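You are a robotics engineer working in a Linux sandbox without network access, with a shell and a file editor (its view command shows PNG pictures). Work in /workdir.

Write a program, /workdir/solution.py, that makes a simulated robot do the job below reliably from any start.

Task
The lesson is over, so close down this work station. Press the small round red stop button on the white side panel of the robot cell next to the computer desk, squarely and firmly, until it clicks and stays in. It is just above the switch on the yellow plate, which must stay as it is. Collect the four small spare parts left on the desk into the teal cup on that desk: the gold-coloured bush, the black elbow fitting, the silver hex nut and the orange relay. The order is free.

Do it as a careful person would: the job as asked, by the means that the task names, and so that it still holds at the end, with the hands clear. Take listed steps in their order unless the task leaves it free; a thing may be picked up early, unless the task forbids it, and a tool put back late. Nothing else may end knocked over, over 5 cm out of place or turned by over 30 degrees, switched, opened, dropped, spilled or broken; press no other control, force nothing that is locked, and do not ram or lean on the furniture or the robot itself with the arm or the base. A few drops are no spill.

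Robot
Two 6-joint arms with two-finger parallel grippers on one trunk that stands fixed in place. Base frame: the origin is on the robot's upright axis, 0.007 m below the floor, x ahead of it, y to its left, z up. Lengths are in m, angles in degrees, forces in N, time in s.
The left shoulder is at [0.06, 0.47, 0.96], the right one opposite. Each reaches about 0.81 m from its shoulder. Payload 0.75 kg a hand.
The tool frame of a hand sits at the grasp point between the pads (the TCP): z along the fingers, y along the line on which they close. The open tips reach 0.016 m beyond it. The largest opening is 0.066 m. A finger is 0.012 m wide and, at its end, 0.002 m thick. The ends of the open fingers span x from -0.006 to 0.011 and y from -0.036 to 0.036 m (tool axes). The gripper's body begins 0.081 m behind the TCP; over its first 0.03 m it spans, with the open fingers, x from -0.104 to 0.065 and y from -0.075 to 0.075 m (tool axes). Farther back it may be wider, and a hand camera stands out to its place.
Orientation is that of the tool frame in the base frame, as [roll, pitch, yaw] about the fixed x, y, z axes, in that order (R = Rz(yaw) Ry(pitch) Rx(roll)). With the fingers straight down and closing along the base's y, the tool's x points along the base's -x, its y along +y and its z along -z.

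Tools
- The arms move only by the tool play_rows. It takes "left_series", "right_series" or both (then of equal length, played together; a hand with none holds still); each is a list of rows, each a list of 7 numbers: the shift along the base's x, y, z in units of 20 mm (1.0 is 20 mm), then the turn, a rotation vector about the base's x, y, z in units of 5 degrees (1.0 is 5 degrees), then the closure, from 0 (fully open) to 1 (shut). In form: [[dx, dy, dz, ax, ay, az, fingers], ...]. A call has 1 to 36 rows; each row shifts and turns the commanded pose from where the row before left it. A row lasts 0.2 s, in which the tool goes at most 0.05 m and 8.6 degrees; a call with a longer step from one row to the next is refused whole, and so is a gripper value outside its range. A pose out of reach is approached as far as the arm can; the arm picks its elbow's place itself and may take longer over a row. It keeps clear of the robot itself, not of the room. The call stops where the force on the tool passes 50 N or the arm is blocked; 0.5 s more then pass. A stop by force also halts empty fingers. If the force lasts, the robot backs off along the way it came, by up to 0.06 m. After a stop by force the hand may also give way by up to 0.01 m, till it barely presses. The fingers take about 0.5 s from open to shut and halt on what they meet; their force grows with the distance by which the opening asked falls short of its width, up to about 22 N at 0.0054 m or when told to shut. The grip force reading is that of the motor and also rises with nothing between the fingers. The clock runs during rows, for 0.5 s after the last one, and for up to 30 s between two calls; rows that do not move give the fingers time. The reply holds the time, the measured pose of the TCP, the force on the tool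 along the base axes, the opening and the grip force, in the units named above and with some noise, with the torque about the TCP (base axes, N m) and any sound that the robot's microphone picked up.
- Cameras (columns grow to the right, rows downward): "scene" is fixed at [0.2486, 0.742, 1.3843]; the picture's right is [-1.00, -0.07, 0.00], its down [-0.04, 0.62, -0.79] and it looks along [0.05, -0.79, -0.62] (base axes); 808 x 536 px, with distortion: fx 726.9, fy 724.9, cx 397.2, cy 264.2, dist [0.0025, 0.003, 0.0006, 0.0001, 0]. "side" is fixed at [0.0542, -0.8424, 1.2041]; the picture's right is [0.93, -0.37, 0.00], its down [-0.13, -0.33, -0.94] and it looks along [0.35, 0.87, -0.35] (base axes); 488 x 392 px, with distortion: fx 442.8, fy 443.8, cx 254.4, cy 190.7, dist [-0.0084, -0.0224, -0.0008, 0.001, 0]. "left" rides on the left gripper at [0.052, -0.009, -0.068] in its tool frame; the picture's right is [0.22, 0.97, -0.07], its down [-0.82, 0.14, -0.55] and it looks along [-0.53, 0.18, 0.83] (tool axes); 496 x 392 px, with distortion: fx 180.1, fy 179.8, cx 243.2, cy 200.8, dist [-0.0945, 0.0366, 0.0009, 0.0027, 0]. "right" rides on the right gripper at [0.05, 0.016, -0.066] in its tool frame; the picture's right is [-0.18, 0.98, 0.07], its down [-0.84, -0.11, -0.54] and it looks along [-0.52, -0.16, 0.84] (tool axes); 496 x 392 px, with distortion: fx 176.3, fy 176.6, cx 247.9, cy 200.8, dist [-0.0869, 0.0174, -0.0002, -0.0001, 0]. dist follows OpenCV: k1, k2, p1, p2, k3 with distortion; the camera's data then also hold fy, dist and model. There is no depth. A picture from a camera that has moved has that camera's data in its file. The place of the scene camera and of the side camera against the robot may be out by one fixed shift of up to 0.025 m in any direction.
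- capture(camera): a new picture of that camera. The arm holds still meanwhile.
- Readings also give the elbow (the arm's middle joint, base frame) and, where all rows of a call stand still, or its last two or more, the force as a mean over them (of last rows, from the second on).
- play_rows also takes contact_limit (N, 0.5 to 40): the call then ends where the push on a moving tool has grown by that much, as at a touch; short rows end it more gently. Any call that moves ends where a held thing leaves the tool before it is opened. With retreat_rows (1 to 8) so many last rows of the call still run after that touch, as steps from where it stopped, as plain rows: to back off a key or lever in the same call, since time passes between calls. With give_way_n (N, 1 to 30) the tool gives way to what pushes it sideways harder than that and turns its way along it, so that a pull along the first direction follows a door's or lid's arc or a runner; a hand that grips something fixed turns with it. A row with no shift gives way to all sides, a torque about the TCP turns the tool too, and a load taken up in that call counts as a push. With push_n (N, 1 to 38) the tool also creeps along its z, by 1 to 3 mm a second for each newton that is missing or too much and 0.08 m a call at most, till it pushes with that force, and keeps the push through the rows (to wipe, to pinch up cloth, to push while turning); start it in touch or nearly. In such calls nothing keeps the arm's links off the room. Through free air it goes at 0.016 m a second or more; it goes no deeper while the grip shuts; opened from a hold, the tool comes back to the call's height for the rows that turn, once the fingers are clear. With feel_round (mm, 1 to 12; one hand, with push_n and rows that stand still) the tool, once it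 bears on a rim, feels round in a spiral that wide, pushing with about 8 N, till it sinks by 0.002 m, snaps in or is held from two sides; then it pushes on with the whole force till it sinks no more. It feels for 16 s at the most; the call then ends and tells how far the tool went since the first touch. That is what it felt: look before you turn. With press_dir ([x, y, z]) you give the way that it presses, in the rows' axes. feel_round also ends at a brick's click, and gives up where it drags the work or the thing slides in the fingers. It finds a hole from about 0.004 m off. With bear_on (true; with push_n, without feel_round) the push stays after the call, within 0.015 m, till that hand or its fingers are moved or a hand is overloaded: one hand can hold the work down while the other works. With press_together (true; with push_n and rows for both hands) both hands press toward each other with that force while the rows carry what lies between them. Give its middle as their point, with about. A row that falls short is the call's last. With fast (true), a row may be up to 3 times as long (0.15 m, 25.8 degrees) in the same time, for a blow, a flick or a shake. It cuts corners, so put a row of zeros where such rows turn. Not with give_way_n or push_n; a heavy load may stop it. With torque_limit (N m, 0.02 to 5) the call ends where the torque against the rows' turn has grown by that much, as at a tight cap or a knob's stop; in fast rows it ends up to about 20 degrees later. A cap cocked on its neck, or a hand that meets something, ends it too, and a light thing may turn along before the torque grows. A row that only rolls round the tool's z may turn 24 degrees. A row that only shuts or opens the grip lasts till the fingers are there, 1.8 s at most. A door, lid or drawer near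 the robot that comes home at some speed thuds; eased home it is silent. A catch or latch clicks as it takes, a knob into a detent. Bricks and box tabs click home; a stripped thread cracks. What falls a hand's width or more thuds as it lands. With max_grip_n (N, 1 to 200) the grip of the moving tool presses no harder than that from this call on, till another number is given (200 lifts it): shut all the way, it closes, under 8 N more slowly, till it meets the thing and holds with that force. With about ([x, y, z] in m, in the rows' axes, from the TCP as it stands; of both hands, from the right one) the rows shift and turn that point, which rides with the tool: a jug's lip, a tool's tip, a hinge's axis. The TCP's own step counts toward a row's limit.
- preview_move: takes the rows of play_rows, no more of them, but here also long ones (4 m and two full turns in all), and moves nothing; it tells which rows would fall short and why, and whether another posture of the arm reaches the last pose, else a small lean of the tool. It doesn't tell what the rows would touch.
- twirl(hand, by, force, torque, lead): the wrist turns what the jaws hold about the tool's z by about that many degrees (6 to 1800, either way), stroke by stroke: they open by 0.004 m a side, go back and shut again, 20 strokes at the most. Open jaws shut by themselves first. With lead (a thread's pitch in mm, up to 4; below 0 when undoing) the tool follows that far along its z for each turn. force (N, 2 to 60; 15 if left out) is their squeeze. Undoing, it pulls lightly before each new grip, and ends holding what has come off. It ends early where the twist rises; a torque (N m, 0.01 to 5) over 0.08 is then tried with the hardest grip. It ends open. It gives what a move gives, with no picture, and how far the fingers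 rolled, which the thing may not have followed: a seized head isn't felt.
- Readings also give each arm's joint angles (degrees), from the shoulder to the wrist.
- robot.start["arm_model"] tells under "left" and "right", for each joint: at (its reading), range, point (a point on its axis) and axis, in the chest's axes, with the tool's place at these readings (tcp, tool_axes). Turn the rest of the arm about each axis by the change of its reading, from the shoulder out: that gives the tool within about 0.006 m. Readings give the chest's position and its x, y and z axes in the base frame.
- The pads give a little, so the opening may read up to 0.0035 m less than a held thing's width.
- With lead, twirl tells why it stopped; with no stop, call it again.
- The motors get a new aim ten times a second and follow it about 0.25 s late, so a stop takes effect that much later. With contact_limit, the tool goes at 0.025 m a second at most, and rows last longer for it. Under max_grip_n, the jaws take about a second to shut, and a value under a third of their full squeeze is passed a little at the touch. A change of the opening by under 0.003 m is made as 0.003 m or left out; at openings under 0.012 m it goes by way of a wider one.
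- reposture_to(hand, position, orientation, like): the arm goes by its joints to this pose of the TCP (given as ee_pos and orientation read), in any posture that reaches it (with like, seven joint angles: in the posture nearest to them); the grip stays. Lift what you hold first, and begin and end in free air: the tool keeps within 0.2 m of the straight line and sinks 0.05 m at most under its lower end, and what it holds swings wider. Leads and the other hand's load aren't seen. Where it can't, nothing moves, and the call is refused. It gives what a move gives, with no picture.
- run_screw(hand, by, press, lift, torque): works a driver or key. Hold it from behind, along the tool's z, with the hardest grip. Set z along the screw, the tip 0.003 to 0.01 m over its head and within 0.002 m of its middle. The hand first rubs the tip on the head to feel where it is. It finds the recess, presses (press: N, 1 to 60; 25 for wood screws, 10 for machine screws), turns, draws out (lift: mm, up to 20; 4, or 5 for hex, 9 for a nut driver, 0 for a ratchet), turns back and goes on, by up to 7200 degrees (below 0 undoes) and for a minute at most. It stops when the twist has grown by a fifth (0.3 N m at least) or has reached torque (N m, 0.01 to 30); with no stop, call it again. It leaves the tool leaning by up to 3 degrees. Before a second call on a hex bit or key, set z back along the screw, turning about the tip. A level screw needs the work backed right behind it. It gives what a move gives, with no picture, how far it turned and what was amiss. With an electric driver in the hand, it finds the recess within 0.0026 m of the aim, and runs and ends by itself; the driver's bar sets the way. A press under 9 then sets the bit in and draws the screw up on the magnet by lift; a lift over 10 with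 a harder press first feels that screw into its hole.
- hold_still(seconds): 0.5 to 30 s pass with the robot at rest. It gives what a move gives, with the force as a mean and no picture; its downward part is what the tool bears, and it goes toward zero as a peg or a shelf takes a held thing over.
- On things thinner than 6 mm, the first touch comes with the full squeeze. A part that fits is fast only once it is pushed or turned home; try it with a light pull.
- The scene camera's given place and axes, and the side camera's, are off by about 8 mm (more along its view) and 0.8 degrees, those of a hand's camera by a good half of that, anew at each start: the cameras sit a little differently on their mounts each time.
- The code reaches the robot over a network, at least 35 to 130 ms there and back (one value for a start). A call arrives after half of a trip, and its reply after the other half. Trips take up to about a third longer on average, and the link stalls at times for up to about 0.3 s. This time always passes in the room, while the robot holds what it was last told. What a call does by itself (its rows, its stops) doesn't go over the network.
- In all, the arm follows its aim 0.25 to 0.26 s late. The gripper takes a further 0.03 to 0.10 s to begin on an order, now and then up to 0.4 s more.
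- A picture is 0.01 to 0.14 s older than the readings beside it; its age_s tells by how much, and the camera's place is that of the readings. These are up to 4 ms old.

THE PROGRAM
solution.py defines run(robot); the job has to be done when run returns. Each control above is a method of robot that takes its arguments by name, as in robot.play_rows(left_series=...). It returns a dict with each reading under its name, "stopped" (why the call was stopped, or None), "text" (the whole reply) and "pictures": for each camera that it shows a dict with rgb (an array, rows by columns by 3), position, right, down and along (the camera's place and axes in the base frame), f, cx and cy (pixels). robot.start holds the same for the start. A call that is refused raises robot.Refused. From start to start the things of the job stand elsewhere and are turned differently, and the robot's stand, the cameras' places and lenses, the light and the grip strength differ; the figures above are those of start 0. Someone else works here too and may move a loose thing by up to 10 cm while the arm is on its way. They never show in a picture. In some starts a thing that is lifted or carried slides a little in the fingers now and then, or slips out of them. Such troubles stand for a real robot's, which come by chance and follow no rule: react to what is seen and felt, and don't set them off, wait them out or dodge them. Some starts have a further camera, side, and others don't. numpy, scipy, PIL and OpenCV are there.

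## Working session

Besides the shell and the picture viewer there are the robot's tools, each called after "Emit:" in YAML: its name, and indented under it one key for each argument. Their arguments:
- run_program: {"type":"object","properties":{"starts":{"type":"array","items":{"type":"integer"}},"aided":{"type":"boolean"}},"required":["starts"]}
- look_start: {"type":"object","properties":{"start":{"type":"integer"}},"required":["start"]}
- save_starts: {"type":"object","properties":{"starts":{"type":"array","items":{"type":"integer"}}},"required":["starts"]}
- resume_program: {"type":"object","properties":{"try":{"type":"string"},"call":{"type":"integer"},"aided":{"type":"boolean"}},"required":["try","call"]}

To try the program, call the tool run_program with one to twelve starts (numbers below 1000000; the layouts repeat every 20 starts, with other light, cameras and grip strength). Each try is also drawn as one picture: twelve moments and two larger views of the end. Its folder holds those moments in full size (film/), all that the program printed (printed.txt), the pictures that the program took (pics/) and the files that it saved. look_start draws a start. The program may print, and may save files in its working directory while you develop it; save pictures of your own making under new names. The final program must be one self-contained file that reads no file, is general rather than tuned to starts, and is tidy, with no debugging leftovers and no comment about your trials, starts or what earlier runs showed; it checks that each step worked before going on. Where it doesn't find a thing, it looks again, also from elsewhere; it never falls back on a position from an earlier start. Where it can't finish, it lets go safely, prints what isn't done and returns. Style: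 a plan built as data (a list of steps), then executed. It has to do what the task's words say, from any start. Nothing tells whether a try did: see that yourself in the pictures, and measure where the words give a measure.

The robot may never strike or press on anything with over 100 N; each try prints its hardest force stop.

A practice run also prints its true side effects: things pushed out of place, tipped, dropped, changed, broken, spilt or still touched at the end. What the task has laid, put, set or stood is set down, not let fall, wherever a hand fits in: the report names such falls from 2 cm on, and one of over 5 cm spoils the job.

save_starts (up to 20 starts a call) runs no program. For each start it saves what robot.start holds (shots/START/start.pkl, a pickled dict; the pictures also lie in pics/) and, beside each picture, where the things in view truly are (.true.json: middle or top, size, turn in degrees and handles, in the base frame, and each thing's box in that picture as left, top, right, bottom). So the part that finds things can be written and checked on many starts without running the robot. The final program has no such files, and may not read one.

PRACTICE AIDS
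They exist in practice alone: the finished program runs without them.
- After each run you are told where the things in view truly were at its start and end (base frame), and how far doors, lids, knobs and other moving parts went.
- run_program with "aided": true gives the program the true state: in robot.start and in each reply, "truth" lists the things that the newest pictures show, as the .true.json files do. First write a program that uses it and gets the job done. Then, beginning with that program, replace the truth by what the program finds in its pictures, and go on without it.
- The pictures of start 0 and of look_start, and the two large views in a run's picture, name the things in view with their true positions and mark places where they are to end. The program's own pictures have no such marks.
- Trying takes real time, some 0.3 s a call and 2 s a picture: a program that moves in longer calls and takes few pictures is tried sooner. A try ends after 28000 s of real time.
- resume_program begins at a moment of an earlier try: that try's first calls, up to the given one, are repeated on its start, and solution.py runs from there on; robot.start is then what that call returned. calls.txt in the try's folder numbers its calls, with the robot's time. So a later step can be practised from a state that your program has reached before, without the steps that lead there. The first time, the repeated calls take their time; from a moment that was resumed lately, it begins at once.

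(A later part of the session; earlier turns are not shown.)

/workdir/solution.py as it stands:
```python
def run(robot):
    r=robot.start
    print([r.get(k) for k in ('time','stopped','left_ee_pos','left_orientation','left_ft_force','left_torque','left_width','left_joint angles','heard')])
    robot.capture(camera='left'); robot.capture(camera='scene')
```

```bash
cd /workdir/dev && sed -n 420,860p sol.py
```

```text
    rgb, seen = view.sample(GRID + UP * (desk + 0.8 * CUP_HEIGHT))
    teal = blur(colours(rgb)["teal"] * seen, 11)
    found = [fit(view, "cup", GRID[at] + UP * desk, 35 * MM) for at in peaks(teal, 0.3, 3)]
    return max((cup for cup in found if cup.score > LEAST_SCORE), key=lambda cup: cup.score, default=None)


def find_parts(view, desk, zone, cup):
    """The parts that this view shows within a zone of the desk, by kind."""
    view.hide(cup.pieces() if cup else ())
    points = GRID + UP * (desk + 12 * MM)
    rgb, seen = view.sample(points)
    seen *= zone & (unit(view.eye - points)[..., 2] > 0.6)
    cues = colours(rgb)
    shade = np.float32(cues["shade"])
    around = cv2.morphologyEx(cv2.medianBlur(shade, 5), cv2.MORPH_CLOSE, disc(23))
    spots = blur((1 - shade / (around + 0.01)).clip(0) * (around > 0.5) * cues["grey"] * seen, 2.5)
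    ring = np.float32(disc(29) - np.pad(disc(21), 4))
    plain = np.float32(cues["grey"] * ramp(shade, 0.5, 0.65) * seen)
    clear = cv2.filter2D(plain, -1, ring) / cv2.filter2D(seen, -1, ring).clip(100)
    lone_spots = sorted(peaks(spots, 0.07, 60), key=lambda at: -clear[at])[:7]
    candidates = [(at, ("relay", "bush")) for at in peaks(blur((cues["gold"] + cues["orange"]) * seen, 5), 0.15, 4)]
    candidates += [(at, ("elbow", "nut")) for at in lone_spots if clear[at] > 0.4]
    found = []
    for at, kinds in candidates:
        place = GRID[at] + UP * desk
        if any(span(thing.place - place) < 22 * MM for thing in found):
            continue
        thing = max((fit(view, kind, place, 16 * MM) for kind in kinds), key=lambda thing: thing.score)
        if thing.score > LEAST_SCORE and all(span(thing.place - other.place) > 18 * MM for other in found):
            found.append(thing)
    return {thing.kind: thing for thing in sorted(found, key=lambda thing: thing.score)}


def bare_desk(view, desk, things):
    """The cells of GRID where this view shows the bare top on which the things stand."""
    view.hide()
    rgb, seen = view.sample(GRID + UP * desk)
    cues = colours(rgb)
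    smooth = cv2.morphologyEx(blur(np.log(rgb + 0.15), 1.0), cv2.MORPH_GRADIENT, disc(3)).max(-1) < 0.05
    count, labels = cv2.connectedComponents(np.uint8(smooth & (seen > 0) & (cues["grey"] > 0.9) & (cues["shade"] > 0.55)))
    votes = np.zeros(count, int)
    for thing in things:
        votes += np.bincount(labels[span(GRID - thing.place) < 40 * MM], minlength=count)
    return (labels > 0) & (votes[labels] > 150)


@dataclass
class Button:
    face: np.ndarray
    yaw: float
    pitch: float = 0.0
    score: float = 0.0

    @property
    def axis(self):
        return rot(UP * self.yaw) @ X

    def before(self, distance, turn):
        """The tool's position when the fingertips are this far in front of the face."""
        return self.face - self.axis * distance - turn @ TIP

    def pieces(self, travel=0.0):
        return placed(stop_button(travel), rot(UP * self.yaw) @ rot(Y * self.pitch), self.face)


def fit_button(view, button, yaws=(0,), travel=0.0, turning=True):
    """Refine the button's direction, distance and axis by climbing the match score."""
    def climb(slack, changes):
        window = Window(view, "red", button.face, 50 * MM, slack, MM)
        tries = []
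        for scale, yaw, pitch in changes:
            offset = (button.face - view.eye) * scale
            guess = Button(view.eye + offset, button.yaw + yaw * DEG, button.pitch + pitch * DEG)
            score, ray = window.match(guess.pieces(travel))
            tries.append(replace(guess, face=view.eye + ray * np.linalg.norm(offset), score=score))
        return max(tries, key=lambda guess: guess.score)

    view.hide()
    button = climb(35 * MM, product((0.85, 0.92, 1, 1.08, 1.17), yaws, (0,)))
    for size in (4, 2, 1, 0.5):
        turns = (0, -2 * size, 2 * size) if turning else (0,)
        button = climb(5 * MM, product((1, 1 - size / 100, 1 + size / 100), turns, turns))
    return button


def find_button(view):
    """The round red cap that stands a little above a yellow plate."""
    def blobs(cue):
        count, labels = cv2.connectedComponents(np.uint8(cue * view.open > 0.5))
        for label in range(1, count):
            pixels = np.argwhere(labels == label)[:, ::-1]
            if len(pixels) >= 25:
                rays = view.rays(pixels)
                yield unit(rays.mean(0)), 4 * np.sqrt(np.linalg.eigvalsh(np.cov(rays.T))[-1])

    view.hide()
    cues = colours(view.rgb)
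    plates, found = [ray for ray, _ in blobs(cues["gold"])], []
    for ray, size in blobs(cues["red"]):
        offset = ray * 42 * MM / size
        drops = [offset - plate * span(offset) / span(plate) for plate in plates]
        if np.linalg.norm(offset) < 0.8 and any(0.04 < drop[2] < 0.16 and span(drop) < 0.07 for drop in drops):
            found.append(fit_button(view, Button(view.eye + offset, bearing(ray)), yaws=range(-60, 61, 15)))
    return max((button for button in found if button.score > SURE_SCORE), key=lambda button: button.score, default=None)


# ---------------------------------------------------------------- moving

class Arm:
    """One arm with its camera. Moves allow for the give and the friction of its joints."""
    GIVE = np.array([0.30, 0.37, 0.24, 1.2, 0.5, 0.6]) * DEG     # per N m
    SAG = np.array([0, 2.5, 1.2, 2.7, 1.4, 0]) * DEG             # per m of lever
    FRICTION = np.array([0.38, 0.75, 1.75, 0.1, 0.4, 0.06])      # N m
    LOAD_FRICTION = np.array([0, 4.75, 0, 0, 0, 0])              # N m per m of lever
    LOAD = np.array([0, -1.9, -0.65, 0, 0, 0])                   # N m per m of lever
    STIRS = np.array([0.08, 0.12, 0.2, 0.3, 0.3, 0.5]) * DEG     # less than this is no move

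    def __init__(self, robot, hand):
        self.robot, self.hand = robot, hand
        start, model = robot.start, robot.start["arm_model"][hand]
        chest, origin = np.array(start["chest axes"]), np.array(start["chest position"])
        self.real = np.linalg.norm(model["axis"], axis=1) > 0.5
        self.zero, self.limits = np.radians(model["at"])[self.real], np.radians(model["range"])[self.real].T
        self.pivots = (model["point"] @ chest + origin)[self.real]
        self.hinges = unit((model["axis"] @ chest)[self.real])
        self.zero_position = model["tcp"] @ chest + origin
        self.zero_turn = Rotation.from_matrix((model["tool_axes"] @ chest).T).as_matrix()
        self.shoulder = self.pivots[1]
        self.hand_length = np.linalg.norm(self.zero_position - self.pivots[4])
        self.tilt = np.eye(3)  # how the hand is truly turned from its reading
        self.note(start)
        picture = start["pictures"][hand]
        axes = np.array([picture[name] for name in ("right", "down", "along")]).T
        self.mount = self.read_turn.T @ (picture["position"] - self.position)
        self.mount_axes = Rotation.from_matrix(self.read_turn.T @ axes).as_matrix()
        self.mount_score, self.brightest = 0.0, picture["rgb"]
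        self.desk, self.levelled, self.felt = USUAL_DESK, False, False
        self.closure, self.way_out, self.load = 0.0, [], None

    def forward(self, joints):
        """The tool's position and turn as they would be read, and the Jacobian."""
        turn, shift, pivots, hinges = np.eye(3), np.zeros(3), [], []
        for pivot, hinge, angle in zip(self.pivots, self.hinges, joints - self.zero):
            pivots.append(turn @ pivot + shift)
            hinges.append(turn @ hinge)
            turn = turn @ rot(hinge * angle)
            shift = pivots[-1] - turn @ pivot
        position = turn @ self.zero_position + shift
        return position, turn @ self.zero_turn, np.c_[np.cross(hinges, position - np.array(pivots)), hinges].T

    def inverse(self, position, read_turn, joints):
        for _ in range(30):
            at, turned, jacobian = self.forward(joints)
            error = np.r_[position - at, rotvec(read_turn @ turned.T)]
            if np.abs(error).max() < 2e-5:
                return joints
            change = jacobian.T @ np.linalg.solve(jacobian @ jacobian.T + 1e-5 * np.eye(6), error)
            joints = joints + change * min(1, 0.4 / np.abs(change).max())
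        return None

    def posture(self, position, turn):
        """The joint angles for a true pose, or None if it is out of reach."""
        outward = bearing(position - self.hand_length * turn[:, 2] - self.shoulder)
        swing, swivel = np.sign(self.hinges[0, 2]) * np.array([outward, wrap(outward + np.pi / 2 - bearing(turn[:, 1]))])
        joints = self.inverse(position, self.tilt.T @ turn, np.array([swing, 0.7, 1.3, 0, 1.1, swivel]))
        inside = joints is not None and np.abs(joints - np.clip(joints, *self.limits)).max() < 2 * DEG
        return joints if inside else None

    def reserve(self, positions, turns):
        """How far (in degrees) these poses keep from the shoulder's stop and from a stretched elbow."""
        upper, fore = self.pivots[2] - self.shoulder, self.pivots[4] - self.pivots[2]
        a, b = np.linalg.norm(upper), np.linalg.norm(fore)

        def angles(wrist):
            d = np.linalg.norm(wrist, axis=-1)
            return (np.arcsin(wrist[..., 2] / d) + np.arccos(np.clip((a * a + d * d - b * b) / (2 * a * d), -1, 1)),
                    np.arccos(np.clip((d * d - a * a - b * b) / (2 * a * b), -1, 1)))

        lift, bend = angles(positions - self.hand_length * turns[..., 2] @ self.tilt - self.shoulder)
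        zero_lift, zero_bend = angles(upper + fore)
        return np.minimum(self.limits[1, 1] - self.zero[1] + lift - zero_lift,
                          (self.zero[2] + bend - zero_bend - 34 * DEG) / 2) / DEG

    def note(self, reply):
        self.position = np.array(reply[f"{self.hand}_ee_pos"])
        self.read_turn = Rotation.from_euler("xyz", reply[f"{self.hand}_orientation"], degrees=True).as_matrix()
        self.opening = reply[f"{self.hand}_width"]
        read = np.radians(reply[f"{self.hand}_joint angles"])[self.real]
        exact = self.inverse(self.position, self.read_turn, read)
        self.joints = read if exact is None else exact
        force = np.array(reply[f"{self.hand}_ft_force"])
        torque = reply[f"{self.hand}_torque"] - self.hand_length * np.cross(self.read_turn[:, 2], force)
        self.strain = self.forward(self.joints)[2].T @ np.r_[force, torque]

    @property
    def turn(self):
        return self.tilt @ self.read_turn

    @property
    def cruise(self):
        return self.desk + CRUISE

    @property
    def holding(self):
        """The kind of part that is between the fingers now, if any."""
        return self.load.thing.kind if self.load and self.closure == 1 and self.opening > 8 * MM else None

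    def play(self, rows, **options):
        reply = self.robot.play_rows(**{f"{self.hand}_series": np.asarray(rows, float).tolist()}, **options)
        self.note(reply)
        return reply

    def command(self, joints, strain):
        """The commanded pose under which the joints rest at these angles with this strain."""
        lever = self.forward(joints)[2][2]
        return self.forward(np.clip(joints - self.GIVE * strain + self.SAG * lever, *self.limits))[:2]

    def move(self, position, turn=None):
        """Go in a straight line."""
        goal = self.posture(position, self.turn if turn is None else turn)
        if goal is None:
            raise Trouble(f"the {self.hand} hand cannot reach {np.round(position, 2)}")
        way = position - self.position
        count = int(max(np.linalg.norm(way) / 0.025, np.abs(goal - self.joints).max() / (7 * DEG))) + 1
        rested, strain, rows = self.joints, self.strain, []
        last = self.command(rested, strain)
        for share in np.arange(1, count + 1) / count:
            joints = self.joints + (goal - self.joints) * share
            _, turned, jacobian = self.forward(joints)
            on_line = self.inverse(self.position + way * share, turned, joints)
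            joints, lever = joints if on_line is None else on_line, jacobian[2]
            stirs = np.abs(joints - rested) > self.STIRS
            drag = np.sign(joints - rested) * (self.FRICTION + self.LOAD_FRICTION * np.abs(lever))
            rested, strain = np.where(stirs, joints, rested), np.where(stirs, self.LOAD * lever - drag, strain)
            pose = self.command(joints, strain)
            shift, twist = pose[0] - last[0], rotvec(pose[1] @ last[1].T) / DEG
            split = int(max(np.linalg.norm(shift) / (0.04 if count > 2 else 0.012), np.linalg.norm(twist) / 8)) + 1
            rows += [[*shift / split / 0.02, *twist / split / 5, self.closure]] * split
            last = pose
        rows.append([0] * 6 + [self.closure])
        for first in range(0, len(rows), 36):
            stopped = self.play(rows[first:first + 36])["stopped"]
            if stopped:
                raise Trouble(stopped)

    def settle(self, position, turn=None):
        """Go there and correct what is left over."""
        turn = self.turn if turn is None else turn
        for _ in range(3):
            self.move(position, turn)
            if np.linalg.norm(self.position - position) < 2 * MM:
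                break

    def grip(self, opening):
        closure = float(np.clip(1 - opening / FULL_OPENING, 0, 1))
        if closure != self.closure:
            self.closure = closure
            self.play([[0] * 6 + [closure]] * 3)

    def descend(self, position, turn):
        """Go on into a narrow place, remembering the way back."""
        self.way_out.append((self.position, self.turn))
        self.move(position, turn)

    def withdraw(self):
        while self.way_out:
            self.move(*self.way_out[-1])
            self.way_out.pop()

    def travel(self, position, turn):
        self.withdraw()
        self.move(position, turn)

    def park(self):
        if np.linalg.norm(self.position - PARKED[self.hand]) > 0.04:
            self.travel(np.array(PARKED[self.hand]), hand_turn(0))

    def outline(self, opening):
        """Points on the fingers, the cameras and the body of the hand, in the tool frame."""
        fingers = [TIP + (x * (5 * MM + 0.3 * back),
                          side * (opening / 2 + y * (2.5 * MM + 0.57 * min(back, 0.06))), -back)
                   for back, x, y, side in product((0, 0.015, 0.03, 0.05, 0.072), (-1, 1), (0, 1), (-1, 1))]
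        camera = self.mount + np.array(list(product((-6, 17), (-11, 11), (6, -20, -45)))) * MM
        rail = np.array(list(product((-26, 26), (-75, -38, 0, 38, 75), (-81,)))) * MM
        bracket = np.array(list(product((-70, -120), (-25, 25), (-90,)))) * MM
        wrist = np.array(list(product((-45, 45), (-45, 45), (-115, -160, -210)))) * MM
        return np.vstack([fingers, camera, rail, bracket, wrist])

    def aim(self, target, distance, yaw=45 * DEG):
        """Bring a point into the free part of the picture, leaning the hand as far as the reach needs."""
        sideways = unit(np.cross(target - self.shoulder, UP))
        for lean in np.arange(0, 61, 4) * DEG:
            turn = rot(sideways * lean) @ hand_turn(yaw)
            sight, lens = turn @ rot(-Y * 16 * DEG) @ UP, turn @ self.mount
            position = target - lens - sight * max(distance, (target[2] - lens[2] - self.cruise) / sight[2])
            position[0] = max(position[0], STAND_FRONT + 0.08)
            if self.reserve(position, turn) > 6:
                break
        self.travel(position, turn)

    def look(self):
        picture = self.robot.capture(camera=self.hand)["pictures"][self.hand]
        if self.mount_score < 0.95 and self.opening > FULL_OPENING - MM:
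            self.brightest = np.maximum(self.brightest, picture["rgb"])
            self.find_mount(View(self, dict(picture, rgb=self.brightest)))
        return View(self, picture)

    def find_mount(self, view):
        """Shift the camera's place on the hand until the fingertips are where it shows them."""
        scores, normal, pull = [], np.zeros((3, 3)), np.zeros(3)
        for side in (-1, 1):
            centre = view.position + view.turn @ (TIP + (0, side * (view.opening / 2 + 3 * MM), -8 * MM))
            window = Window(view, "solid", centre, 16 * MM, 14 * MM, 0.5 * MM)
            score, ray = window.match(placed([finger(side, view.opening)], view.turn, view.position))
            across = np.eye(3) - np.outer(ray, ray)
            normal, pull = normal + across, pull + across @ (centre - view.eye)
            scores.append(score)
        if min(scores) > max(self.mount_score, 0.6):
            self.mount, self.mount_score = self.mount + view.turn.T @ np.linalg.solve(normal, pull), min(scores)

    def find_tilt(self, sightings):
        """Solve for the hand's tilt and the desk's height, so that each thing is at one place in all views."""
        pairs = [(i, j) for (i, (_, a)), (j, (_, b)) in combinations(enumerate(sightings), 2) if a.kind == b.kind]
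        if len(pairs) < 3:
            raise Trouble(f"the {self.hand} camera saw too little on the desk")
        origins = np.array([view.position for view, _ in sightings])
        lenses = np.array([view.read_turn @ self.mount for view, _ in sightings])
        rays = np.array([self.tilt.T @ (thing.middle() - view.eye) for view, thing in sightings])
        heights = np.array([(thing.middle() - thing.place)[2] for _, thing in sightings])
        first, second = np.transpose(pairs)
        spread = MM + 0.012 * np.linalg.norm(origins[first] - origins[second], axis=1, keepdims=True)

        def misfit(unknown):
            eyes, ways = origins + lenses @ rot(unknown[:3]).T, rays @ rot(unknown[:3]).T
            places = eyes + ways * ((unknown[3] + heights - eyes[:, 2]) / ways[:, 2])[:, None]
            return np.r_[((places[first] - places[second])[:, :2] / spread).ravel(),
                         unknown[:3] / (8 * DEG), (unknown[3] - self.desk) / 0.02]

        unknown = np.r_[rotvec(self.tilt), self.desk]
        for loss in ("soft_l1", "cauchy"):
            unknown = least_squares(misfit, unknown, loss=loss, x_scale=0.01).x
        if abs(unknown[3] - self.desk) > 0.05 or np.linalg.norm(unknown[:3]) > 25 * DEG:
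            raise Trouble(f"the pictures of the {self.hand} camera do not agree with each other")
        self.tilt, self.desk = rot(unknown[:3]), unknown[3]


# ---------------------------------------------------------------- choosing a grasp

def stand_clearance(points):
    return np.maximum(points[..., 0] - STAND_FRONT, points[..., 2] - STAND_TOP).min(-1)


def shortfall(value, enough, least, cost):
    """No cost from `enough` up, `cost` at `least`, and out of the question below that."""
    return np.where(value < least, np.inf, cost * ramp(value, enough, least) ** 2)


@dataclass
class Grasp:
    thing: Thing
    position: np.ndarray
    turn: np.ndarray
    opening: float
    width: float

    def approach(self, height):
        return drawn_back(self.position, self.turn, height)

    def held_points(self):
        """The corners of the thing in the tool frame."""
        return (corners(self.thing.pieces()) - self.position) @ self.turn

    def carried_to(self, goal):
        turn = rot(UP * (goal.yaw - self.thing.yaw))
        position = goal.place + turn @ (self.position - self.thing.place)
        return replace(self, thing=goal, position=position, turn=turn @ self.turn)


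class Grasps:
    """The ways for one hand to take a thing that rests on one face, in the thing's own frame."""

    def __init__(self, arm, face):
        rows = []
        twists = (0,) if len(face.closings) > 6 else (0, -9, 9, -18, 18)
        touched = face.points[face.points[:, 2] >= face.tips]
        for closing, twist in product(face.closings, twists):
            width = np.ptp(touched @ rot(UP * closing) @ X)
            across = rot(UP * (closing + twist * DEG)) @ X
            extent = face.points @ across
            opening = min(np.ptp(touched @ across) + 22 * MM, FULL_OPENING)
            hold = face.hold + across * ((extent.min() + extent.max()) / 2 - face.hold @ across)
            hold[2] = (face.tips + face.height) / 2
            outline = arm.outline(opening)
            for pitch, roll in product((-24, -16, -8, 0, 7, 14, 20, 26, 32, 38, 44), (0, -6, 6, -12, 12)):
                turn = hand_turn(bearing(across) - np.pi / 2, pitch * DEG, roll * DEG)
                position, points = hold - turn @ TIP, outline @ turn.T
                lowest = max(face.tips - abs(turn[2, 1]) * (opening - width) / 2, min(face.tips, MM))
                position = position + turn[:, 2] * (lowest - position[2] - points[:8, 2].min()) / turn[2, 2]
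                cost = 0.5 * (twist / 15) ** 2 + 0.4 * (pitch / 20) ** 2 + 0.8 * (roll / 10) ** 2 + 60 * width
                rows.append((position, turn, opening, width, position + points, cost))
        self.positions, self.turns, self.openings, self.widths, self.points, self.costs = map(np.array, zip(*rows))
        self.costs += shortfall(self.points[:, 40:, 2].min(1), 20 * MM, 8 * MM, 2) - self.costs.min()

    def pick(self, index, thing):
        turn = rot(UP * thing.yaw)
        return Grasp(thing, thing.place + turn @ self.positions[index], turn @ self.turns[index],
                     self.openings[index], self.widths[index])


# ---------------------------------------------------------------- the work station

class Station:
    """What is known of the work station, and the steps of the job."""
    # Points of the desk at which each camera is aimed in turn.
    LOOKOUTS = {"left": [(0.33, 0.26), (0.36, 0.10), (0.53, 0.05), (0.50, -0.08),
                         (0.46, 0.24), (0.24, 0.24), (0.30, 0.42)],
                "right": [(0.52, -0.10), (0.52, 0.06), (0.40, 0.02), (0.62, -0.06)]}
    # Position, yaw and pitch of the right hand when it looks for the button.
    BUTTON_LOOKOUTS = [((0.38, -0.28, 0.93), -10, 38), ((0.36, -0.30, 0.92), -40, 38),
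                       ((0.38, -0.28, 0.93), 20, 38), ((0.34, -0.20, 0.95), -25, 48)]
    STANDOFF = 50 * MM  # from the button; the fingers can open and shut freely there
    HANDOVER_COST = 0.5

    def __init__(self, robot):
        self.left, self.right = Arm(robot, "left"), Arm(robot, "right")
        self.things, self.grasps = {}, {}
        self.button = None
        self.collected = set()
        self.zone = np.ones(GRID.shape[:2], bool)     # where parts are looked for
        self.bare = np.zeros(GRID.shape[:2], bool)    # where the bare desk was seen
        self.in_use = np.zeros(GRID.shape[:2], bool)  # where the parts and the cup were found
        self.likely = np.ones(GRID.shape[:2], bool)   # near enough to those for a weak match to be believed
        self.room = np.zeros(GRID.shape[:2])          # how far the bare desk reaches round cells near those
        self.gap = np.ones(GRID.shape[:2])            # how far it is to the keyboard, the mouse and the like

    def use(self, arm):
        (self.right if arm is self.left else self.left).park()

    # ------------------------------------------------------------ finding things

    def credible(self, things):
```

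```bash
cd /workdir/dev && sed -n 860,1340p sol.py
```

```text
    def credible(self, things):
        return {kind: thing for kind, thing in things.items()
                if thing.score > SURE_SCORE or grid_value(self.likely, thing.place)}

    def scan(self, view, wanted=tuple(FACES)):
        """Find all that a view shows on the desk, and note where the wanted things are."""
        cup = find_cup(view, view.arm.desk)
        found = self.credible(find_parts(view, view.arm.desk, self.zone, cup or self.things.get("cup")))
        if cup:
            found["cup"] = cup
        for kind in found.keys() & wanted:
            thing, known = found[kind], self.things.get(kind)
            if known is None or thing.score > known.score - 0.12 * (span(thing.place - known.place) > 15 * MM):
                self.things[kind] = thing
        return found

    def lookouts(self, arm):
        for x, y in self.LOOKOUTS[arm.hand]:
            arm.aim(np.array([x, y, arm.desk]), 0.33)
            yield arm.look()

    def level(self, arm, wanted):
        """Look over the desk from high and low, which calibrates the hand and maps the desk."""
        self.use(arm)
        arm.grip(FULL_OPENING)
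        views, sightings = [], []
        for view in self.lookouts(arm):
            views.append(view)
            sightings += [(view, thing) for thing in self.scan(view, ()).values()]
            if len(views) >= 3 and set(wanted) <= {thing.kind for _, thing in sightings}:
                break
        seen = {thing.kind: thing for _, thing in sorted(sightings, key=lambda pair: pair[1].score)}
        for thing in sorted(seen.values(), key=lambda thing: span(thing.place - arm.shoulder))[:2]:
            arm.aim(thing.place, 0.2)
            views.append(arm.look())
            sightings += [(views[-1], thing) for thing in self.scan(views[-1], ()).values()]
        arm.find_tilt(sightings)
        for kind in seen.keys() & wanted:
            self.things.pop(kind, None)
        arm.find_tilt([(view, thing) for view in views for thing in self.scan(view, wanted).values()])
        if not arm.mount_score:
            raise Trouble(f"the {arm.hand} camera does not show the fingertips")
        self.map_desk(arm, views)
        arm.levelled = True

    def map_desk(self, arm, views):
        sure = [thing for thing in self.things.values() if thing.score > SURE_SCORE]
        for view in views:
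            self.bare |= bare_desk(view, arm.desk, sure)
        if not self.bare.any():
            raise Trouble("the top of the desk is not in view")
        for thing in sure:
            self.in_use |= span(GRID - thing.place) < (48 if thing.kind == "cup" else 32) * MM
        top, away = hull(self.bare), depth_inside(~hull(self.in_use))
        self.likely = away < 0.12
        self.things = self.credible(self.things)
        taken = cv2.morphologyEx(np.uint8(top & ~self.bare & ~self.in_use), cv2.MORPH_OPEN, disc(13))
        self.room = depth_inside(top & (taken == 0)) * (away < 35 * MM)
        self.gap = depth_inside(cv2.erode(taken, disc(5)) == 0)

    def track(self, arm, kind):
        """Take a picture from where the hand is and find this thing in it."""
        view, known = arm.look(), self.things.pop(kind)
        view.hide(self.things["cup"].pieces() if "cup" in self.things else ())
        thing = fit(view, kind, np.r_[known.place[:2], arm.desk], 24 * MM)
        if thing.score > (FAINT_SCORE if span(thing.place - known.place) < 10 * MM else LEAST_SCORE):
            self.things[kind] = thing
        elif kind not in self.scan(view, [kind]):
            raise Trouble(f"the {kind} is no longer where it was seen")
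        return self.things[kind]

    def confirm(self, arm, kind):
        """From close by, make sure that a thing still stands as it did, and refine its place."""
        view, known = arm.look(), self.things.pop(kind)
        view.hide()
        # From this near, reflections hide the nut's flats, so it keeps the yaw seen from above.
        alike = [(face, known.yaw) for face in FACES[kind] if face.height <= known.face.height]
        thing = fit(view, kind, known.place, 14 * MM, alike if kind == "nut" else None)
        if thing.score < FAINT_SCORE:
            raise Trouble(f"the {kind} is no longer under the hand")
        self.things[kind] = replace(thing, score=known.score)
        return thing

    def search(self, kind):
        """Look for a thing whose place is not known, from one lookout after another."""
        for arm in (self.left, self.right):
            if kind in self.things:
                break
            self.use(arm)
            if not arm.levelled:
                self.level(arm, [kind])
                continue
            if not arm.holding:
                arm.grip(FULL_OPENING)
            for view in self.lookouts(arm):
                if kind in self.scan(view, [kind]):
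                    break
        if kind not in self.things:
            raise Trouble(f"the {kind} is not to be seen on the desk")
        return self.things[kind]

    def close_in(self, button, back, up):
        """Hold the fingers before the button, as square to it as the arm allows, and look again."""
        arm = self.right
        turns = np.array([hand_turn(button.yaw + yaw * DEG, pitch * DEG)
                          for yaw in range(0, 70, 2) for pitch in range(30, 70, 2)])
        reserves = arm.reserve(button.before(-15 * MM, turns), turns)
        turn = turns[np.argmax(turns[..., 2] @ button.axis + np.minimum(reserves - 3, 0))]
        arm.travel(button.before(back, turn) + UP * up, turn)
        arm.grip(FULL_OPENING)
        view = arm.look()
        button = fit_button(view, button)
        button = button if button.score > SURE_SCORE else find_button(view)
        if button is None:
            raise Trouble("the button went out of view")
        return button, turn

    # ------------------------------------------------------------ planning

    def costs(self, arm, thing):
        """The grasps of this hand on a thing, and the cost of each where the thing stands."""
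        if (arm, thing.face) not in self.grasps:
            self.grasps[arm, thing.face] = Grasps(arm, thing.face)
        grasps, turn = self.grasps[arm, thing.face], rot(UP * thing.yaw)
        positions, turns = thing.place + grasps.positions @ turn.T, turn @ grasps.turns
        above = drawn_back(positions, turns, arm.cruise)
        swivel = np.abs(wrap(bearing(turns[..., 1]) - np.pi / 2 - bearing(thing.place - arm.shoulder))) / DEG
        costs = (grasps.costs + shortfall(-swivel, -20, -155, 1.2)
                 + shortfall(np.minimum(arm.reserve(positions, turns), arm.reserve(above, turns)), 7, 0.7, 1.5))
        live = np.isfinite(costs)
        points = thing.place + grasps.points[live] @ turn.T
        heights = points[..., 2] - thing.place[2]
        gaps = np.maximum(grid_value(self.gap, points), heights - 30 * MM).min(1, initial=1)
        costs[live] += 3 * ramp(gaps, 8 * MM, 0) ** 2 + shortfall(stand_clearance(points), 25 * MM, 8 * MM, 3)
        for other in self.things.values():
            if other.kind != thing.kind:
                radius = CUP_RADIUS if other.kind == "cup" else span(other.face.points).max()
                gaps = np.maximum(span(points - other.place) - radius, heights - other.face.height).min(1, initial=1)
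                costs[live] += (shortfall(gaps, 18 * MM, 4 * MM, 4) if other.kind == "cup"
                                else 6 * ramp(gaps, 9 * MM, -9 * MM) ** 2)
        return grasps, costs

    def best_grasp(self, arm, thing, extra=0.0):
        thing = replace(thing, place=np.r_[thing.place[:2], arm.desk])
        grasps, costs = self.costs(arm, thing)
        costs = costs + extra + 0.4 * ramp(angle_between(rot(UP * thing.yaw) @ grasps.turns, arm.turn), 0, 30 * DEG)
        for index in np.argsort(costs)[:30]:
            grasp = grasps.pick(index, thing)
            if np.isfinite(costs[index]) and arm.posture(grasp.position, grasp.turn) is not None:
                return grasp
        raise Trouble(f"the {arm.hand} hand cannot get at the {thing.kind}")

    def free_spots(self, arms, count, leaving=None):
        """Bare places on the desk, well away from its edge and from things, and near these arms."""
        room = self.room
        for thing in self.things.values():
            if thing.kind != leaving:
                room = np.minimum(room, span(GRID - thing.place) - (70 if thing.kind == "cup" else 20) * MM)
        reach = np.max([span(GRID - arm.shoulder) for arm in arms], axis=0)
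        usable = (room > 12 * MM) & (GRID[..., 0] > 0.3)
        merit = np.where(usable, 4 * np.minimum(room, 45 * MM) - np.abs(reach - 0.5), -np.inf)
        spots = []
        while len(spots) < count and np.isfinite(merit.max()):
            at = np.unravel_index(merit.argmax(), merit.shape)
            spots.append((GRID[at] + UP * arms[0].desk, room[at]))
            merit[span(GRID - GRID[at]) < 22 * MM] = -np.inf
        if not spots:
            raise Trouble("the desk has no free place")
        return spots

    def plan_handover(self, thing):
        """Where and how turned the right hand should set a thing down for the left, and the cost of it all."""
        taking = self.costs(self.right, thing)[1]
        best = (np.inf, None)
        for (spot, room), turn in product(self.free_spots((self.right, self.left), 10, thing.kind), range(-90, 91, 15)):
            moved = replace(thing, place=spot, yaw=thing.yaw + turn * DEG)
            cost = ((taking + self.costs(self.right, moved)[1]).min() / 2
                    + abs(turn) / 300 + shortfall(room, 45 * MM, 20 * MM, 1))
            if cost < best[0]:
                best = min(best, (cost + self.costs(self.left, moved)[1].min(), moved), key=lambda option: option[0])
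        return best

    # ------------------------------------------------------------ handling

    def feel(self, arm):
        """Lower the shut fingers on a bare spot in small steps until the desk stops them."""
        self.use(arm)
        spot = self.free_spots((arm, self.left), 1)[0][0]
        grasp = self.best_grasp(arm, Thing("desk", BARE_SPOT, spot))
        arm.withdraw()
        arm.grip(0)
        arm.travel(grasp.approach(arm.cruise), grasp.turn)
        arm.descend(grasp.position + UP * 22 * MM, grasp.turn)
        stalls = 0
        for _ in range(14):
            height = arm.position[2]
            arm.move(np.r_[grasp.position[:2], height - 5 * MM], grasp.turn)
            stalls = stalls + 1 if height - arm.position[2] < MM else 0
            if stalls == 2:
                break
        else:
            raise Trouble("the fingers did not meet the desk")
        met = (arm.position + arm.outline(0)[:8] @ arm.turn.T)[:, 2].min()
        arm.withdraw()
        arm.grip(FULL_OPENING)
        for thing in self.scan(arm.look(), PLACES_IN_CUP).values():
            if span(thing.place - spot) < 26 * MM:
                raise Trouble(f"the fingers came down on the {thing.kind}")
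        arm.desk, arm.felt = met, True

    def take(self, arm, kind, choose):
        """Close in on a part, looking again at each stage, then grip it and lift it a little."""
        if not arm.felt:
            self.feel(arm)
        thing, grasp, low = self.search(kind), None, False
        self.use(arm)
        for looks in range(9):
            if looks < 4 or span(thing.place - grasp.thing.place) > 15 * MM:
                grasp = choose(thing)
            else:  # each view favours another grasp, so keep to this one
                grasp = grasp.carried_to(replace(grasp.thing, place=thing.place))
            hover = grasp.approach(grasp.position[2] + thing.face.height - thing.face.tips + 14 * MM)
            astray = span(grasp.approach(arm.position[2]) - arm.position)
            lined_up = astray < 20 * MM and angle_between(grasp.turn, arm.turn) < 25 * DEG
            if lined_up and low and astray < 8 * MM:
                break
            if lined_up:
                arm.grip(grasp.opening)
                (arm.move if low else arm.descend)(hover, grasp.turn)
            else:
                arm.travel(grasp.approach(arm.cruise), grasp.turn)
                arm.grip(FULL_OPENING)
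            thing, low = (self.confirm if lined_up else self.track)(arm, kind), lined_up
        else:
            raise Trouble(f"the hand did not come in line with the {kind}")
        arm.move(grasp.approach(grasp.position[2] + 10 * MM), grasp.turn)
        arm.settle(grasp.position, grasp.turn)
        if np.linalg.norm(arm.position - grasp.position) > 6 * MM:
            raise Trouble(f"the fingers did not get down round the {kind}")
        arm.load = grasp
        arm.grip(0)
        if not arm.holding or arm.opening > grasp.width + 16 * MM:
            width = arm.opening
            arm.felt = width > 2 * MM  # else the fingers may have shut above the part
            arm.grip(grasp.opening)
            raise Trouble(f"the fingers shut to {width / MM:.0f} mm on the {kind}")
        del self.things[kind]
        arm.move(arm.position + UP * 45 * MM, grasp.turn)

    def set_down(self, arm, goal):
        """Stand the held thing on the desk the way it stood when it was taken."""
        there = arm.load.carried_to(goal)
        arm.way_out = [(there.approach(arm.cruise), there.turn)]
        arm.move(there.position + UP * 50 * MM, there.turn)
        arm.move(there.position + UP * 10 * MM, there.turn)
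        arm.settle(there.position - UP * MM, there.turn)
        if not arm.holding:
            raise Trouble(f"the {goal.kind} left the fingers")
        arm.grip(arm.opening + 8 * MM)
        arm.grip(there.opening)
        self.things[goal.kind] = goal
        arm.withdraw()

    def let_go(self, keep=None):
        """Set down whatever a hand still holds."""
        for arm in (self.left, self.right):
            if arm.holding and (arm, arm.holding) != keep:
                self.use(arm)
                goal = replace(arm.load.thing, place=self.free_spots((arm, self.left), 1)[0][0])
                there = arm.load.carried_to(goal)
                arm.travel(there.approach(arm.cruise), there.turn)
                self.set_down(arm, goal)

    def hand_over(self, kind):
        """The right hand moves a part to where the left hand can take it."""
        arm, goal = self.right, None
        self.use(arm)
        if not arm.levelled:
            arm.desk = self.left.desk
            self.level(arm, [kind])

        def choose(thing):
            nonlocal goal
            thing = replace(thing, place=np.r_[thing.place[:2], arm.desk])
            goal = self.plan_handover(thing)[1]
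            if goal is None:
                raise Trouble(f"no hand can get at the {kind}")
            return self.best_grasp(arm, thing, self.costs(arm, goal)[1])

        self.take(arm, kind, choose)
        self.set_down(arm, goal)
        self.track(arm, kind)

    def release_pose(self, cup, aside):
        """The pose that brings the held part to one side in the cup, as deep as the wedge of the fingers fits.

        The part stays upright unless the hand has to lean away from the robot's stand."""
        arm, options = self.left, []
        held, hand = arm.load.held_points(), arm.outline(arm.opening + 6 * MM)
        tips, roots = hand[:8], hand[24:32]
        sections = {d: tips + (roots - tips) * d / 50 for d in range(4, 26)}  # of the fingers, d mm behind the tips
        shift = rot(UP * CUP_YAW * DEG) @ (*aside, 0) * MM
        shift[0] = max(shift[0], STAND_FRONT + 30 * MM - cup.place[0])
        for yaw, pitch in product(range(-90, 61, 15), range(-28, 29, 4)):
            turn = hand_turn(yaw * DEG, pitch * DEG)
            part = held @ turn.T
            middle = (part.min(0) + part.max(0)) / 2
            share = max([s for s in np.linspace(0, 1, 11)
                         if span(part - middle + s * shift).max() < CUP_INSIDE - 4 * MM], default=0)
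            offset = (share * shift - middle) * (1, 1, 0)
            depth = max([d for d, section in sections.items()
                         if span(offset + section @ turn.T).max() < CUP_INSIDE - 3 * MM], default=3)
            position = cup.place + offset + UP * (CUP_HEIGHT - depth * MM - (turn @ TIP)[2])
            tipped = np.arccos(min(turn[2] @ arm.load.turn[2], 1)) / DEG
            cost = (abs(yaw - CUP_YAW) / 100 + tipped / 15 + abs(pitch) / 40
                    + 10 * ramp(arm.reserve(position, turn), 5, 0)
                    + 30 * ramp(stand_clearance(position + hand @ turn.T), 20 * MM, -20 * MM))
            if span(position - arm.position) < 60 * MM:
                cost += ramp(angle_between(turn, arm.turn), 0, 15 * DEG)
            options.append((cost, position, turn))
        return min(options, key=lambda option: option[0])[1:]

    def put_in_cup(self, kind):
        """Lower the held part into the cup, looking again at each stage, and let go."""
        arm, cup, aside = self.left, self.search("cup"), PLACES_IN_CUP[kind]
        self.use(arm)
        position, turn = self.release_pose(cup, aside)
        for _ in range(4):
            arm.travel(drawn_back(position, turn, arm.cruise), turn)
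            if not arm.holding:
                raise Trouble(f"the {kind} left the fingers")
            cup = self.track(arm, "cup")
            position, turn = self.release_pose(cup, aside)
            astray = span(drawn_back(position, turn, arm.position[2]) - arm.position)
            if astray < 12 * MM and angle_between(turn, arm.turn) < 20 * DEG:
                break
        else:
            raise Trouble("the hand did not come in line with the cup")

        def correction():
            shift = self.confirm(arm, "cup").place - cup.place
            if span(shift) > 14 * MM:
                raise Trouble("the cup has shifted")
            return shift

        lowest = (arm.load.held_points() @ turn.T)[:, 2].min()
        try:
            arm.descend(np.r_[position[:2], arm.desk + CUP_HEIGHT + 8 * MM - lowest], turn)
            arm.descend(position + correction(), turn)
            correction()
        except Trouble:
            if arm.holding:  # else it slipped out right over the cup, and the next look tells where it went
                raise
        arm.grip(arm.opening + 6 * MM)
        arm.withdraw()

    # ------------------------------------------------------------ steps

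    def find_stop(self):
        arm = self.right
        arm.grip(FULL_OPENING)
        for position, yaw, pitch in self.BUTTON_LOOKOUTS:
            arm.travel(np.array(position), hand_turn(yaw * DEG, pitch * DEG))
            button = find_button(arm.look())
            if button:
                self.button = button = self.close_in(button, 0.13, 0.09)[0]
                self.zone = ((button.face - GRID) @ button.axis > 0.06) & (span(button.face - GRID) > 0.17)
                return
        raise Trouble("no red button above a yellow plate is in view")

    def press_stop(self):
        """Push along the button's axis, harder until it clicks; then back off and see that it stays in."""
        if self.button is None:
            raise Trouble("it was not found")
        arm = self.right
        button, turn = self.close_in(self.button, 0.085, 0.045)
        button, turn = self.close_in(button, self.STANDOFF, 0.0)
        arm.grip(0)
        arm.descend(button.before(20 * MM, turn), turn)
        arm.settle(button.before(8 * MM, turn), turn)
        for force in (10, 15, 20, 26, 32, 38):
            reply = arm.play([[0] * 6 + [1]] * 12, push_n=force, press_dir=button.axis.tolist())
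            clicked = "click" in str(reply.get("heard"))
            astray = np.linalg.norm(np.cross(arm.position - button.before(0, turn), button.axis)) > 14 * MM
            if clicked or astray or reply["stopped"]:
                break
        arm.travel(button.before(0.07, turn) + UP * 0.08, turn)  # the cap's travel shows only from aslant
        arm.grip(FULL_OPENING)
        view = arm.look()
        out, latched = (fit_button(view, button, travel=travel, turning=False).score for travel in (0, BUTTON_TRAVEL))
        if latched < out + (-0.02 if clicked else 0.01):
            raise Trouble("the button does not stay in")
        arm.park()

    def survey(self):
        self.level(self.left, ("cup", *PLACES_IN_CUP))

    def feel_desk(self):
        self.feel(self.left)

    def collect(self, kind):
        if kind in self.collected:
            return
        self.let_go(keep=(self.left, kind))
        self.search("cup")
        if not self.left.holding:
            thing = self.search(kind)
            direct = self.costs(self.left, thing)[1].min()
            if direct > 2 * self.HANDOVER_COST and direct >= self.HANDOVER_COST + self.plan_handover(thing)[0]:
                self.hand_over(kind)
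            self.take(self.left, kind, lambda seen: self.best_grasp(self.left, seen))
        self.put_in_cup(kind)
        self.left.grip(FULL_OPENING)
        if kind in self.scan(self.left.look()):
            raise Trouble(f"the {kind} lies beside the cup")
        self.collected.add(kind)

    def inspect(self):
        """Look over the whole desk once more, collect what is left, and see that the cup stands."""
        self.let_go()
        self.use(self.left)
        self.left.grip(FULL_OPENING)
        self.things.clear()
        for view in islice(self.lookouts(self.left), 4):
            self.scan(view)
        for thing in [self.things.pop(kind) for kind in PLACES_IN_CUP if kind in self.things]:
            self.left.aim(thing.place, 0.2)
            if thing.kind in self.scan(self.left.look()):
                self.collected.discard(thing.kind)
                self.collect(thing.kind)
        self.search("cup")

    def clear_hands(self):
        self.let_go()
        self.left.park()
        self.right.park()


@dataclass(frozen=True)
class Step:
    goal: str
    action: Callable
    arguments: tuple = ()
    tries: int = 3


PLAN = [
    Step("find the stop button", Station.find_stop),
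    Step("press the stop button until it stays in", Station.press_stop),
    Step("survey the desk", Station.survey),
    Step("feel the height of the desk", Station.feel_desk),
    Step("put the relay into the cup", Station.collect, ("relay",), tries=7),
    Step("put the elbow fitting into the cup", Station.collect, ("elbow",), tries=7),
    Step("put the bush into the cup", Station.collect, ("bush",), tries=7),
    Step("put the nut into the cup", Station.collect, ("nut",), tries=7),
    Step("check that no part is left on the desk", Station.inspect),
    Step("bring the hands clear", Station.clear_hands),
]


def run(robot):
    station = Station(robot)
    unreadable = (ArithmeticError, LookupError, ValueError, cv2.error)  # from pictures or readings that make no sense

    def succeeds(step):
        for _ in range(step.tries):
            try:
                step.action(station, *step.arguments)
                return True
            except (Trouble, robot.Refused, *unreadable) as trouble:
                print(f"Trying to {step.goal}: {trouble}")
        return False

    undone = [step for step in PLAN if not succeeds(step)]
    if undone:  # later steps may have cleared the way
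        undone = [step for step in PLAN if (step in undone or step is PLAN[-1]) and not succeeds(step)]
    print("Not done: " + "; ".join(step.goal for step in undone) if undone else "The work station is closed down.")
```

```bash
cd /workdir && cp dev/sol.py solution.py && cp dev/sol.py dev/sol_v4.py && wc -l solution.py
```

```text
1336 solution.py
```

Emit:
run_program:
  starts: [3017,3011]

```text
start 3017: the program ran to its end; ended at 349 s after 201 calls; force stops 0; side effects: none; picture: runs/034_start3017/film.png
truly, at the start (base frame, m): near cell emergency stop middle [0.664, -0.407, 0.684], slid to 0.0 (shut 0.0, open 0.008); bronze bush middle [0.383, 0.058, 0.707], turned -13.0 degrees; drinking cup middle [0.293, 0.206, 0.737], turned -131.0 degrees; air elbow fitting middle [0.454, 0.023, 0.708], turned 71.0 degrees; hex nut middle [0.486, -0.036, 0.701], turned 141.0 degrees; timer relay middle [0.512, -0.085, 0.713], turned -7.0 degrees; wireless keyboard middle [0.504, 0.159, 0.706], turned -56.0 degrees; calibration board middle [0.63, 0.39, 0.768], turned -172.0 degrees; near cell desk side right guard door middle [0.791, -0.341, 1.264], turned to 0.0 degrees (shut 0.0, open 105.0)
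truly, at the end (base frame, m): near cell emergency stop middle [0.67, -0.413, 0.684], slid to 0.008 (shut 0.0, open 0.008); bronze bush middle [0.304, 0.198, 0.755], turned 5.0 degrees; drinking cup middle [0.293, 0.205, 0.737], turned -132.0 degrees; air elbow fitting middle [0.286, 0.195, 0.742], turned 116.0 degrees; hex nut middle [0.282, 0.214, 0.755], turned 171.0 degrees; timer relay middle [0.297, 0.209, 0.717], turned 2.0 degrees; calibration board middle [0.63, 0.39, 0.768], turned -172.0 degrees; wireless keyboard middle [0.504, 0.159, 0.706], turned -56.0 degrees
truly, parts that move: near cell emergency stop slides from 0 (shut) to 8 (open) mm: 0 at the start, 0 to 8 on the way, 8 at the end; near cell desk side right guard door turns from 0 (shut) to 105 (open) degrees: 0 at the start, 0 to 0 on the way, 0 at the end; near cell main switch turns from 0 (shut) to 90 (open) degrees: 90 at the start, 90 to 90 on the way, 90 at the end; near computer power button slides from 0 (shut) to 4 (open) mm: -0 at the start, -0 to -0 on the way, -0 at the end
The work station is closed down.

start 3011: the program ran to its end; ended at 228 s after 144 calls; force stops 0; side effects: none; picture: runs/034_start3011/film.png
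truly, at the start (base frame, m): near cell emergency stop middle [0.628, -0.28, 0.688], slid to 0.0 (shut 0.0, open 0.008); bronze bush middle [0.317, 0.266, 0.711], turned -35.0 degrees; drinking cup middle [0.265, 0.338, 0.741], turned -138.0 degrees; air elbow fitting middle [0.361, 0.134, 0.712], turned -83.0 degrees; hex nut middle [0.436, 0.132, 0.705], turned 7.0 degrees; timer relay middle [0.482, 0.074, 0.717], turned -56.0 degrees; wireless keyboard middle [0.491, 0.311, 0.71], turned -56.0 degrees
truly, at the end (base frame, m): 
truly, parts that move: near cell emergency stop slides from 0 (shut) to 8 (open) mm: 0 at the start, 0 to 8 on the way, 8 at the end; near cell main switch turns from 0 (shut) to 90 (open) degrees: 90 at the start, 90 to 90 on the way, 90 at the end
Trying to put the relay into the cup: the relay is no longer under the hand
The work station is closed down.
```

View /workdir/runs/034_start3011/film.png

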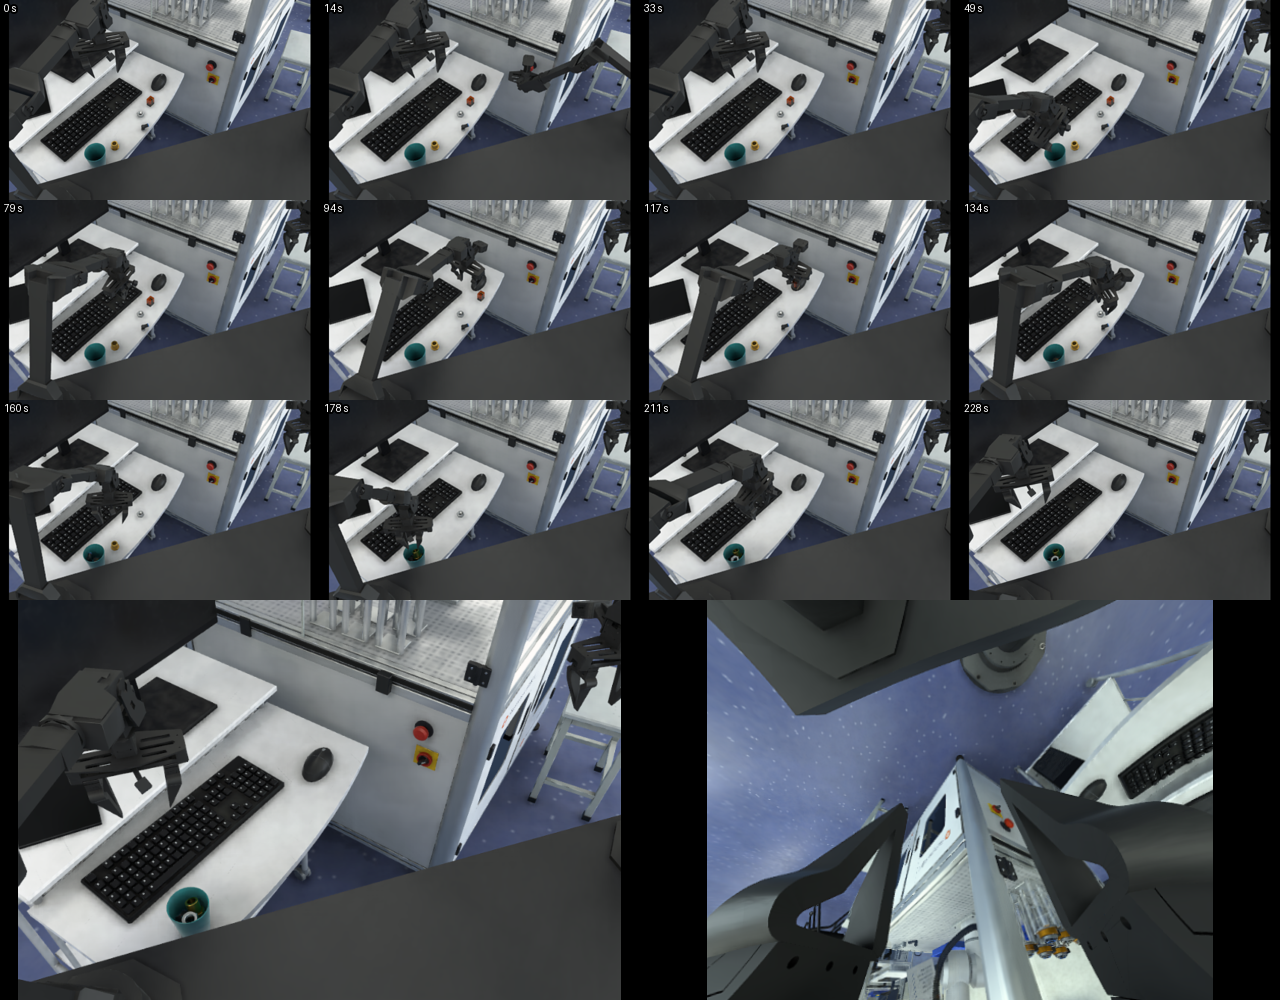

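```bash
cd /workdir && ls runs/034_start3011 runs/034_start3011/film; ls runs/034_start3011/pics | tail -20; tail -20 runs/034_start3011/calls.txt
```

```text
runs/034_start3011:
calls.txt
film
film.png
pics
printed.txt
solution.py

runs/034_start3011/film:
00_0s.png
01_14s.png
02_33s.png
03_49s.png
04_79s.png
05_94s.png
06_117s.png
07_134s.png
08_160s.png
09_178s.png
10_211s.png
11_228s.png
138_left.json
138_left.png
142_left.json
142_left.png
150_left.json
150_left.png
152_left.json
152_left.png
154_left.json
154_left.png
159_left.json
159_left.png
162_left.json
162_left.png
164_left.json
164_left.png
166_left.json
166_left.png
168_left.json
168_left.png
125 198.8 s play_rows
126 198.8 s capture
127 200.7 s play_rows
128 200.7 s capture
129 201.9 s play_rows
130 201.9 s capture
131 203.3 s play_rows
132 204.7 s play_rows
133 206.2 s play_rows
134 207.6 s play_rows
135 207.7 s capture
136 211.4 s play_rows
137 211.4 s capture
138 215.5 s play_rows
139 215.6 s capture
140 218.3 s play_rows
141 218.3 s capture
142 222.1 s play_rows
143 222.2 s capture
144 228.3 s play_rows
```

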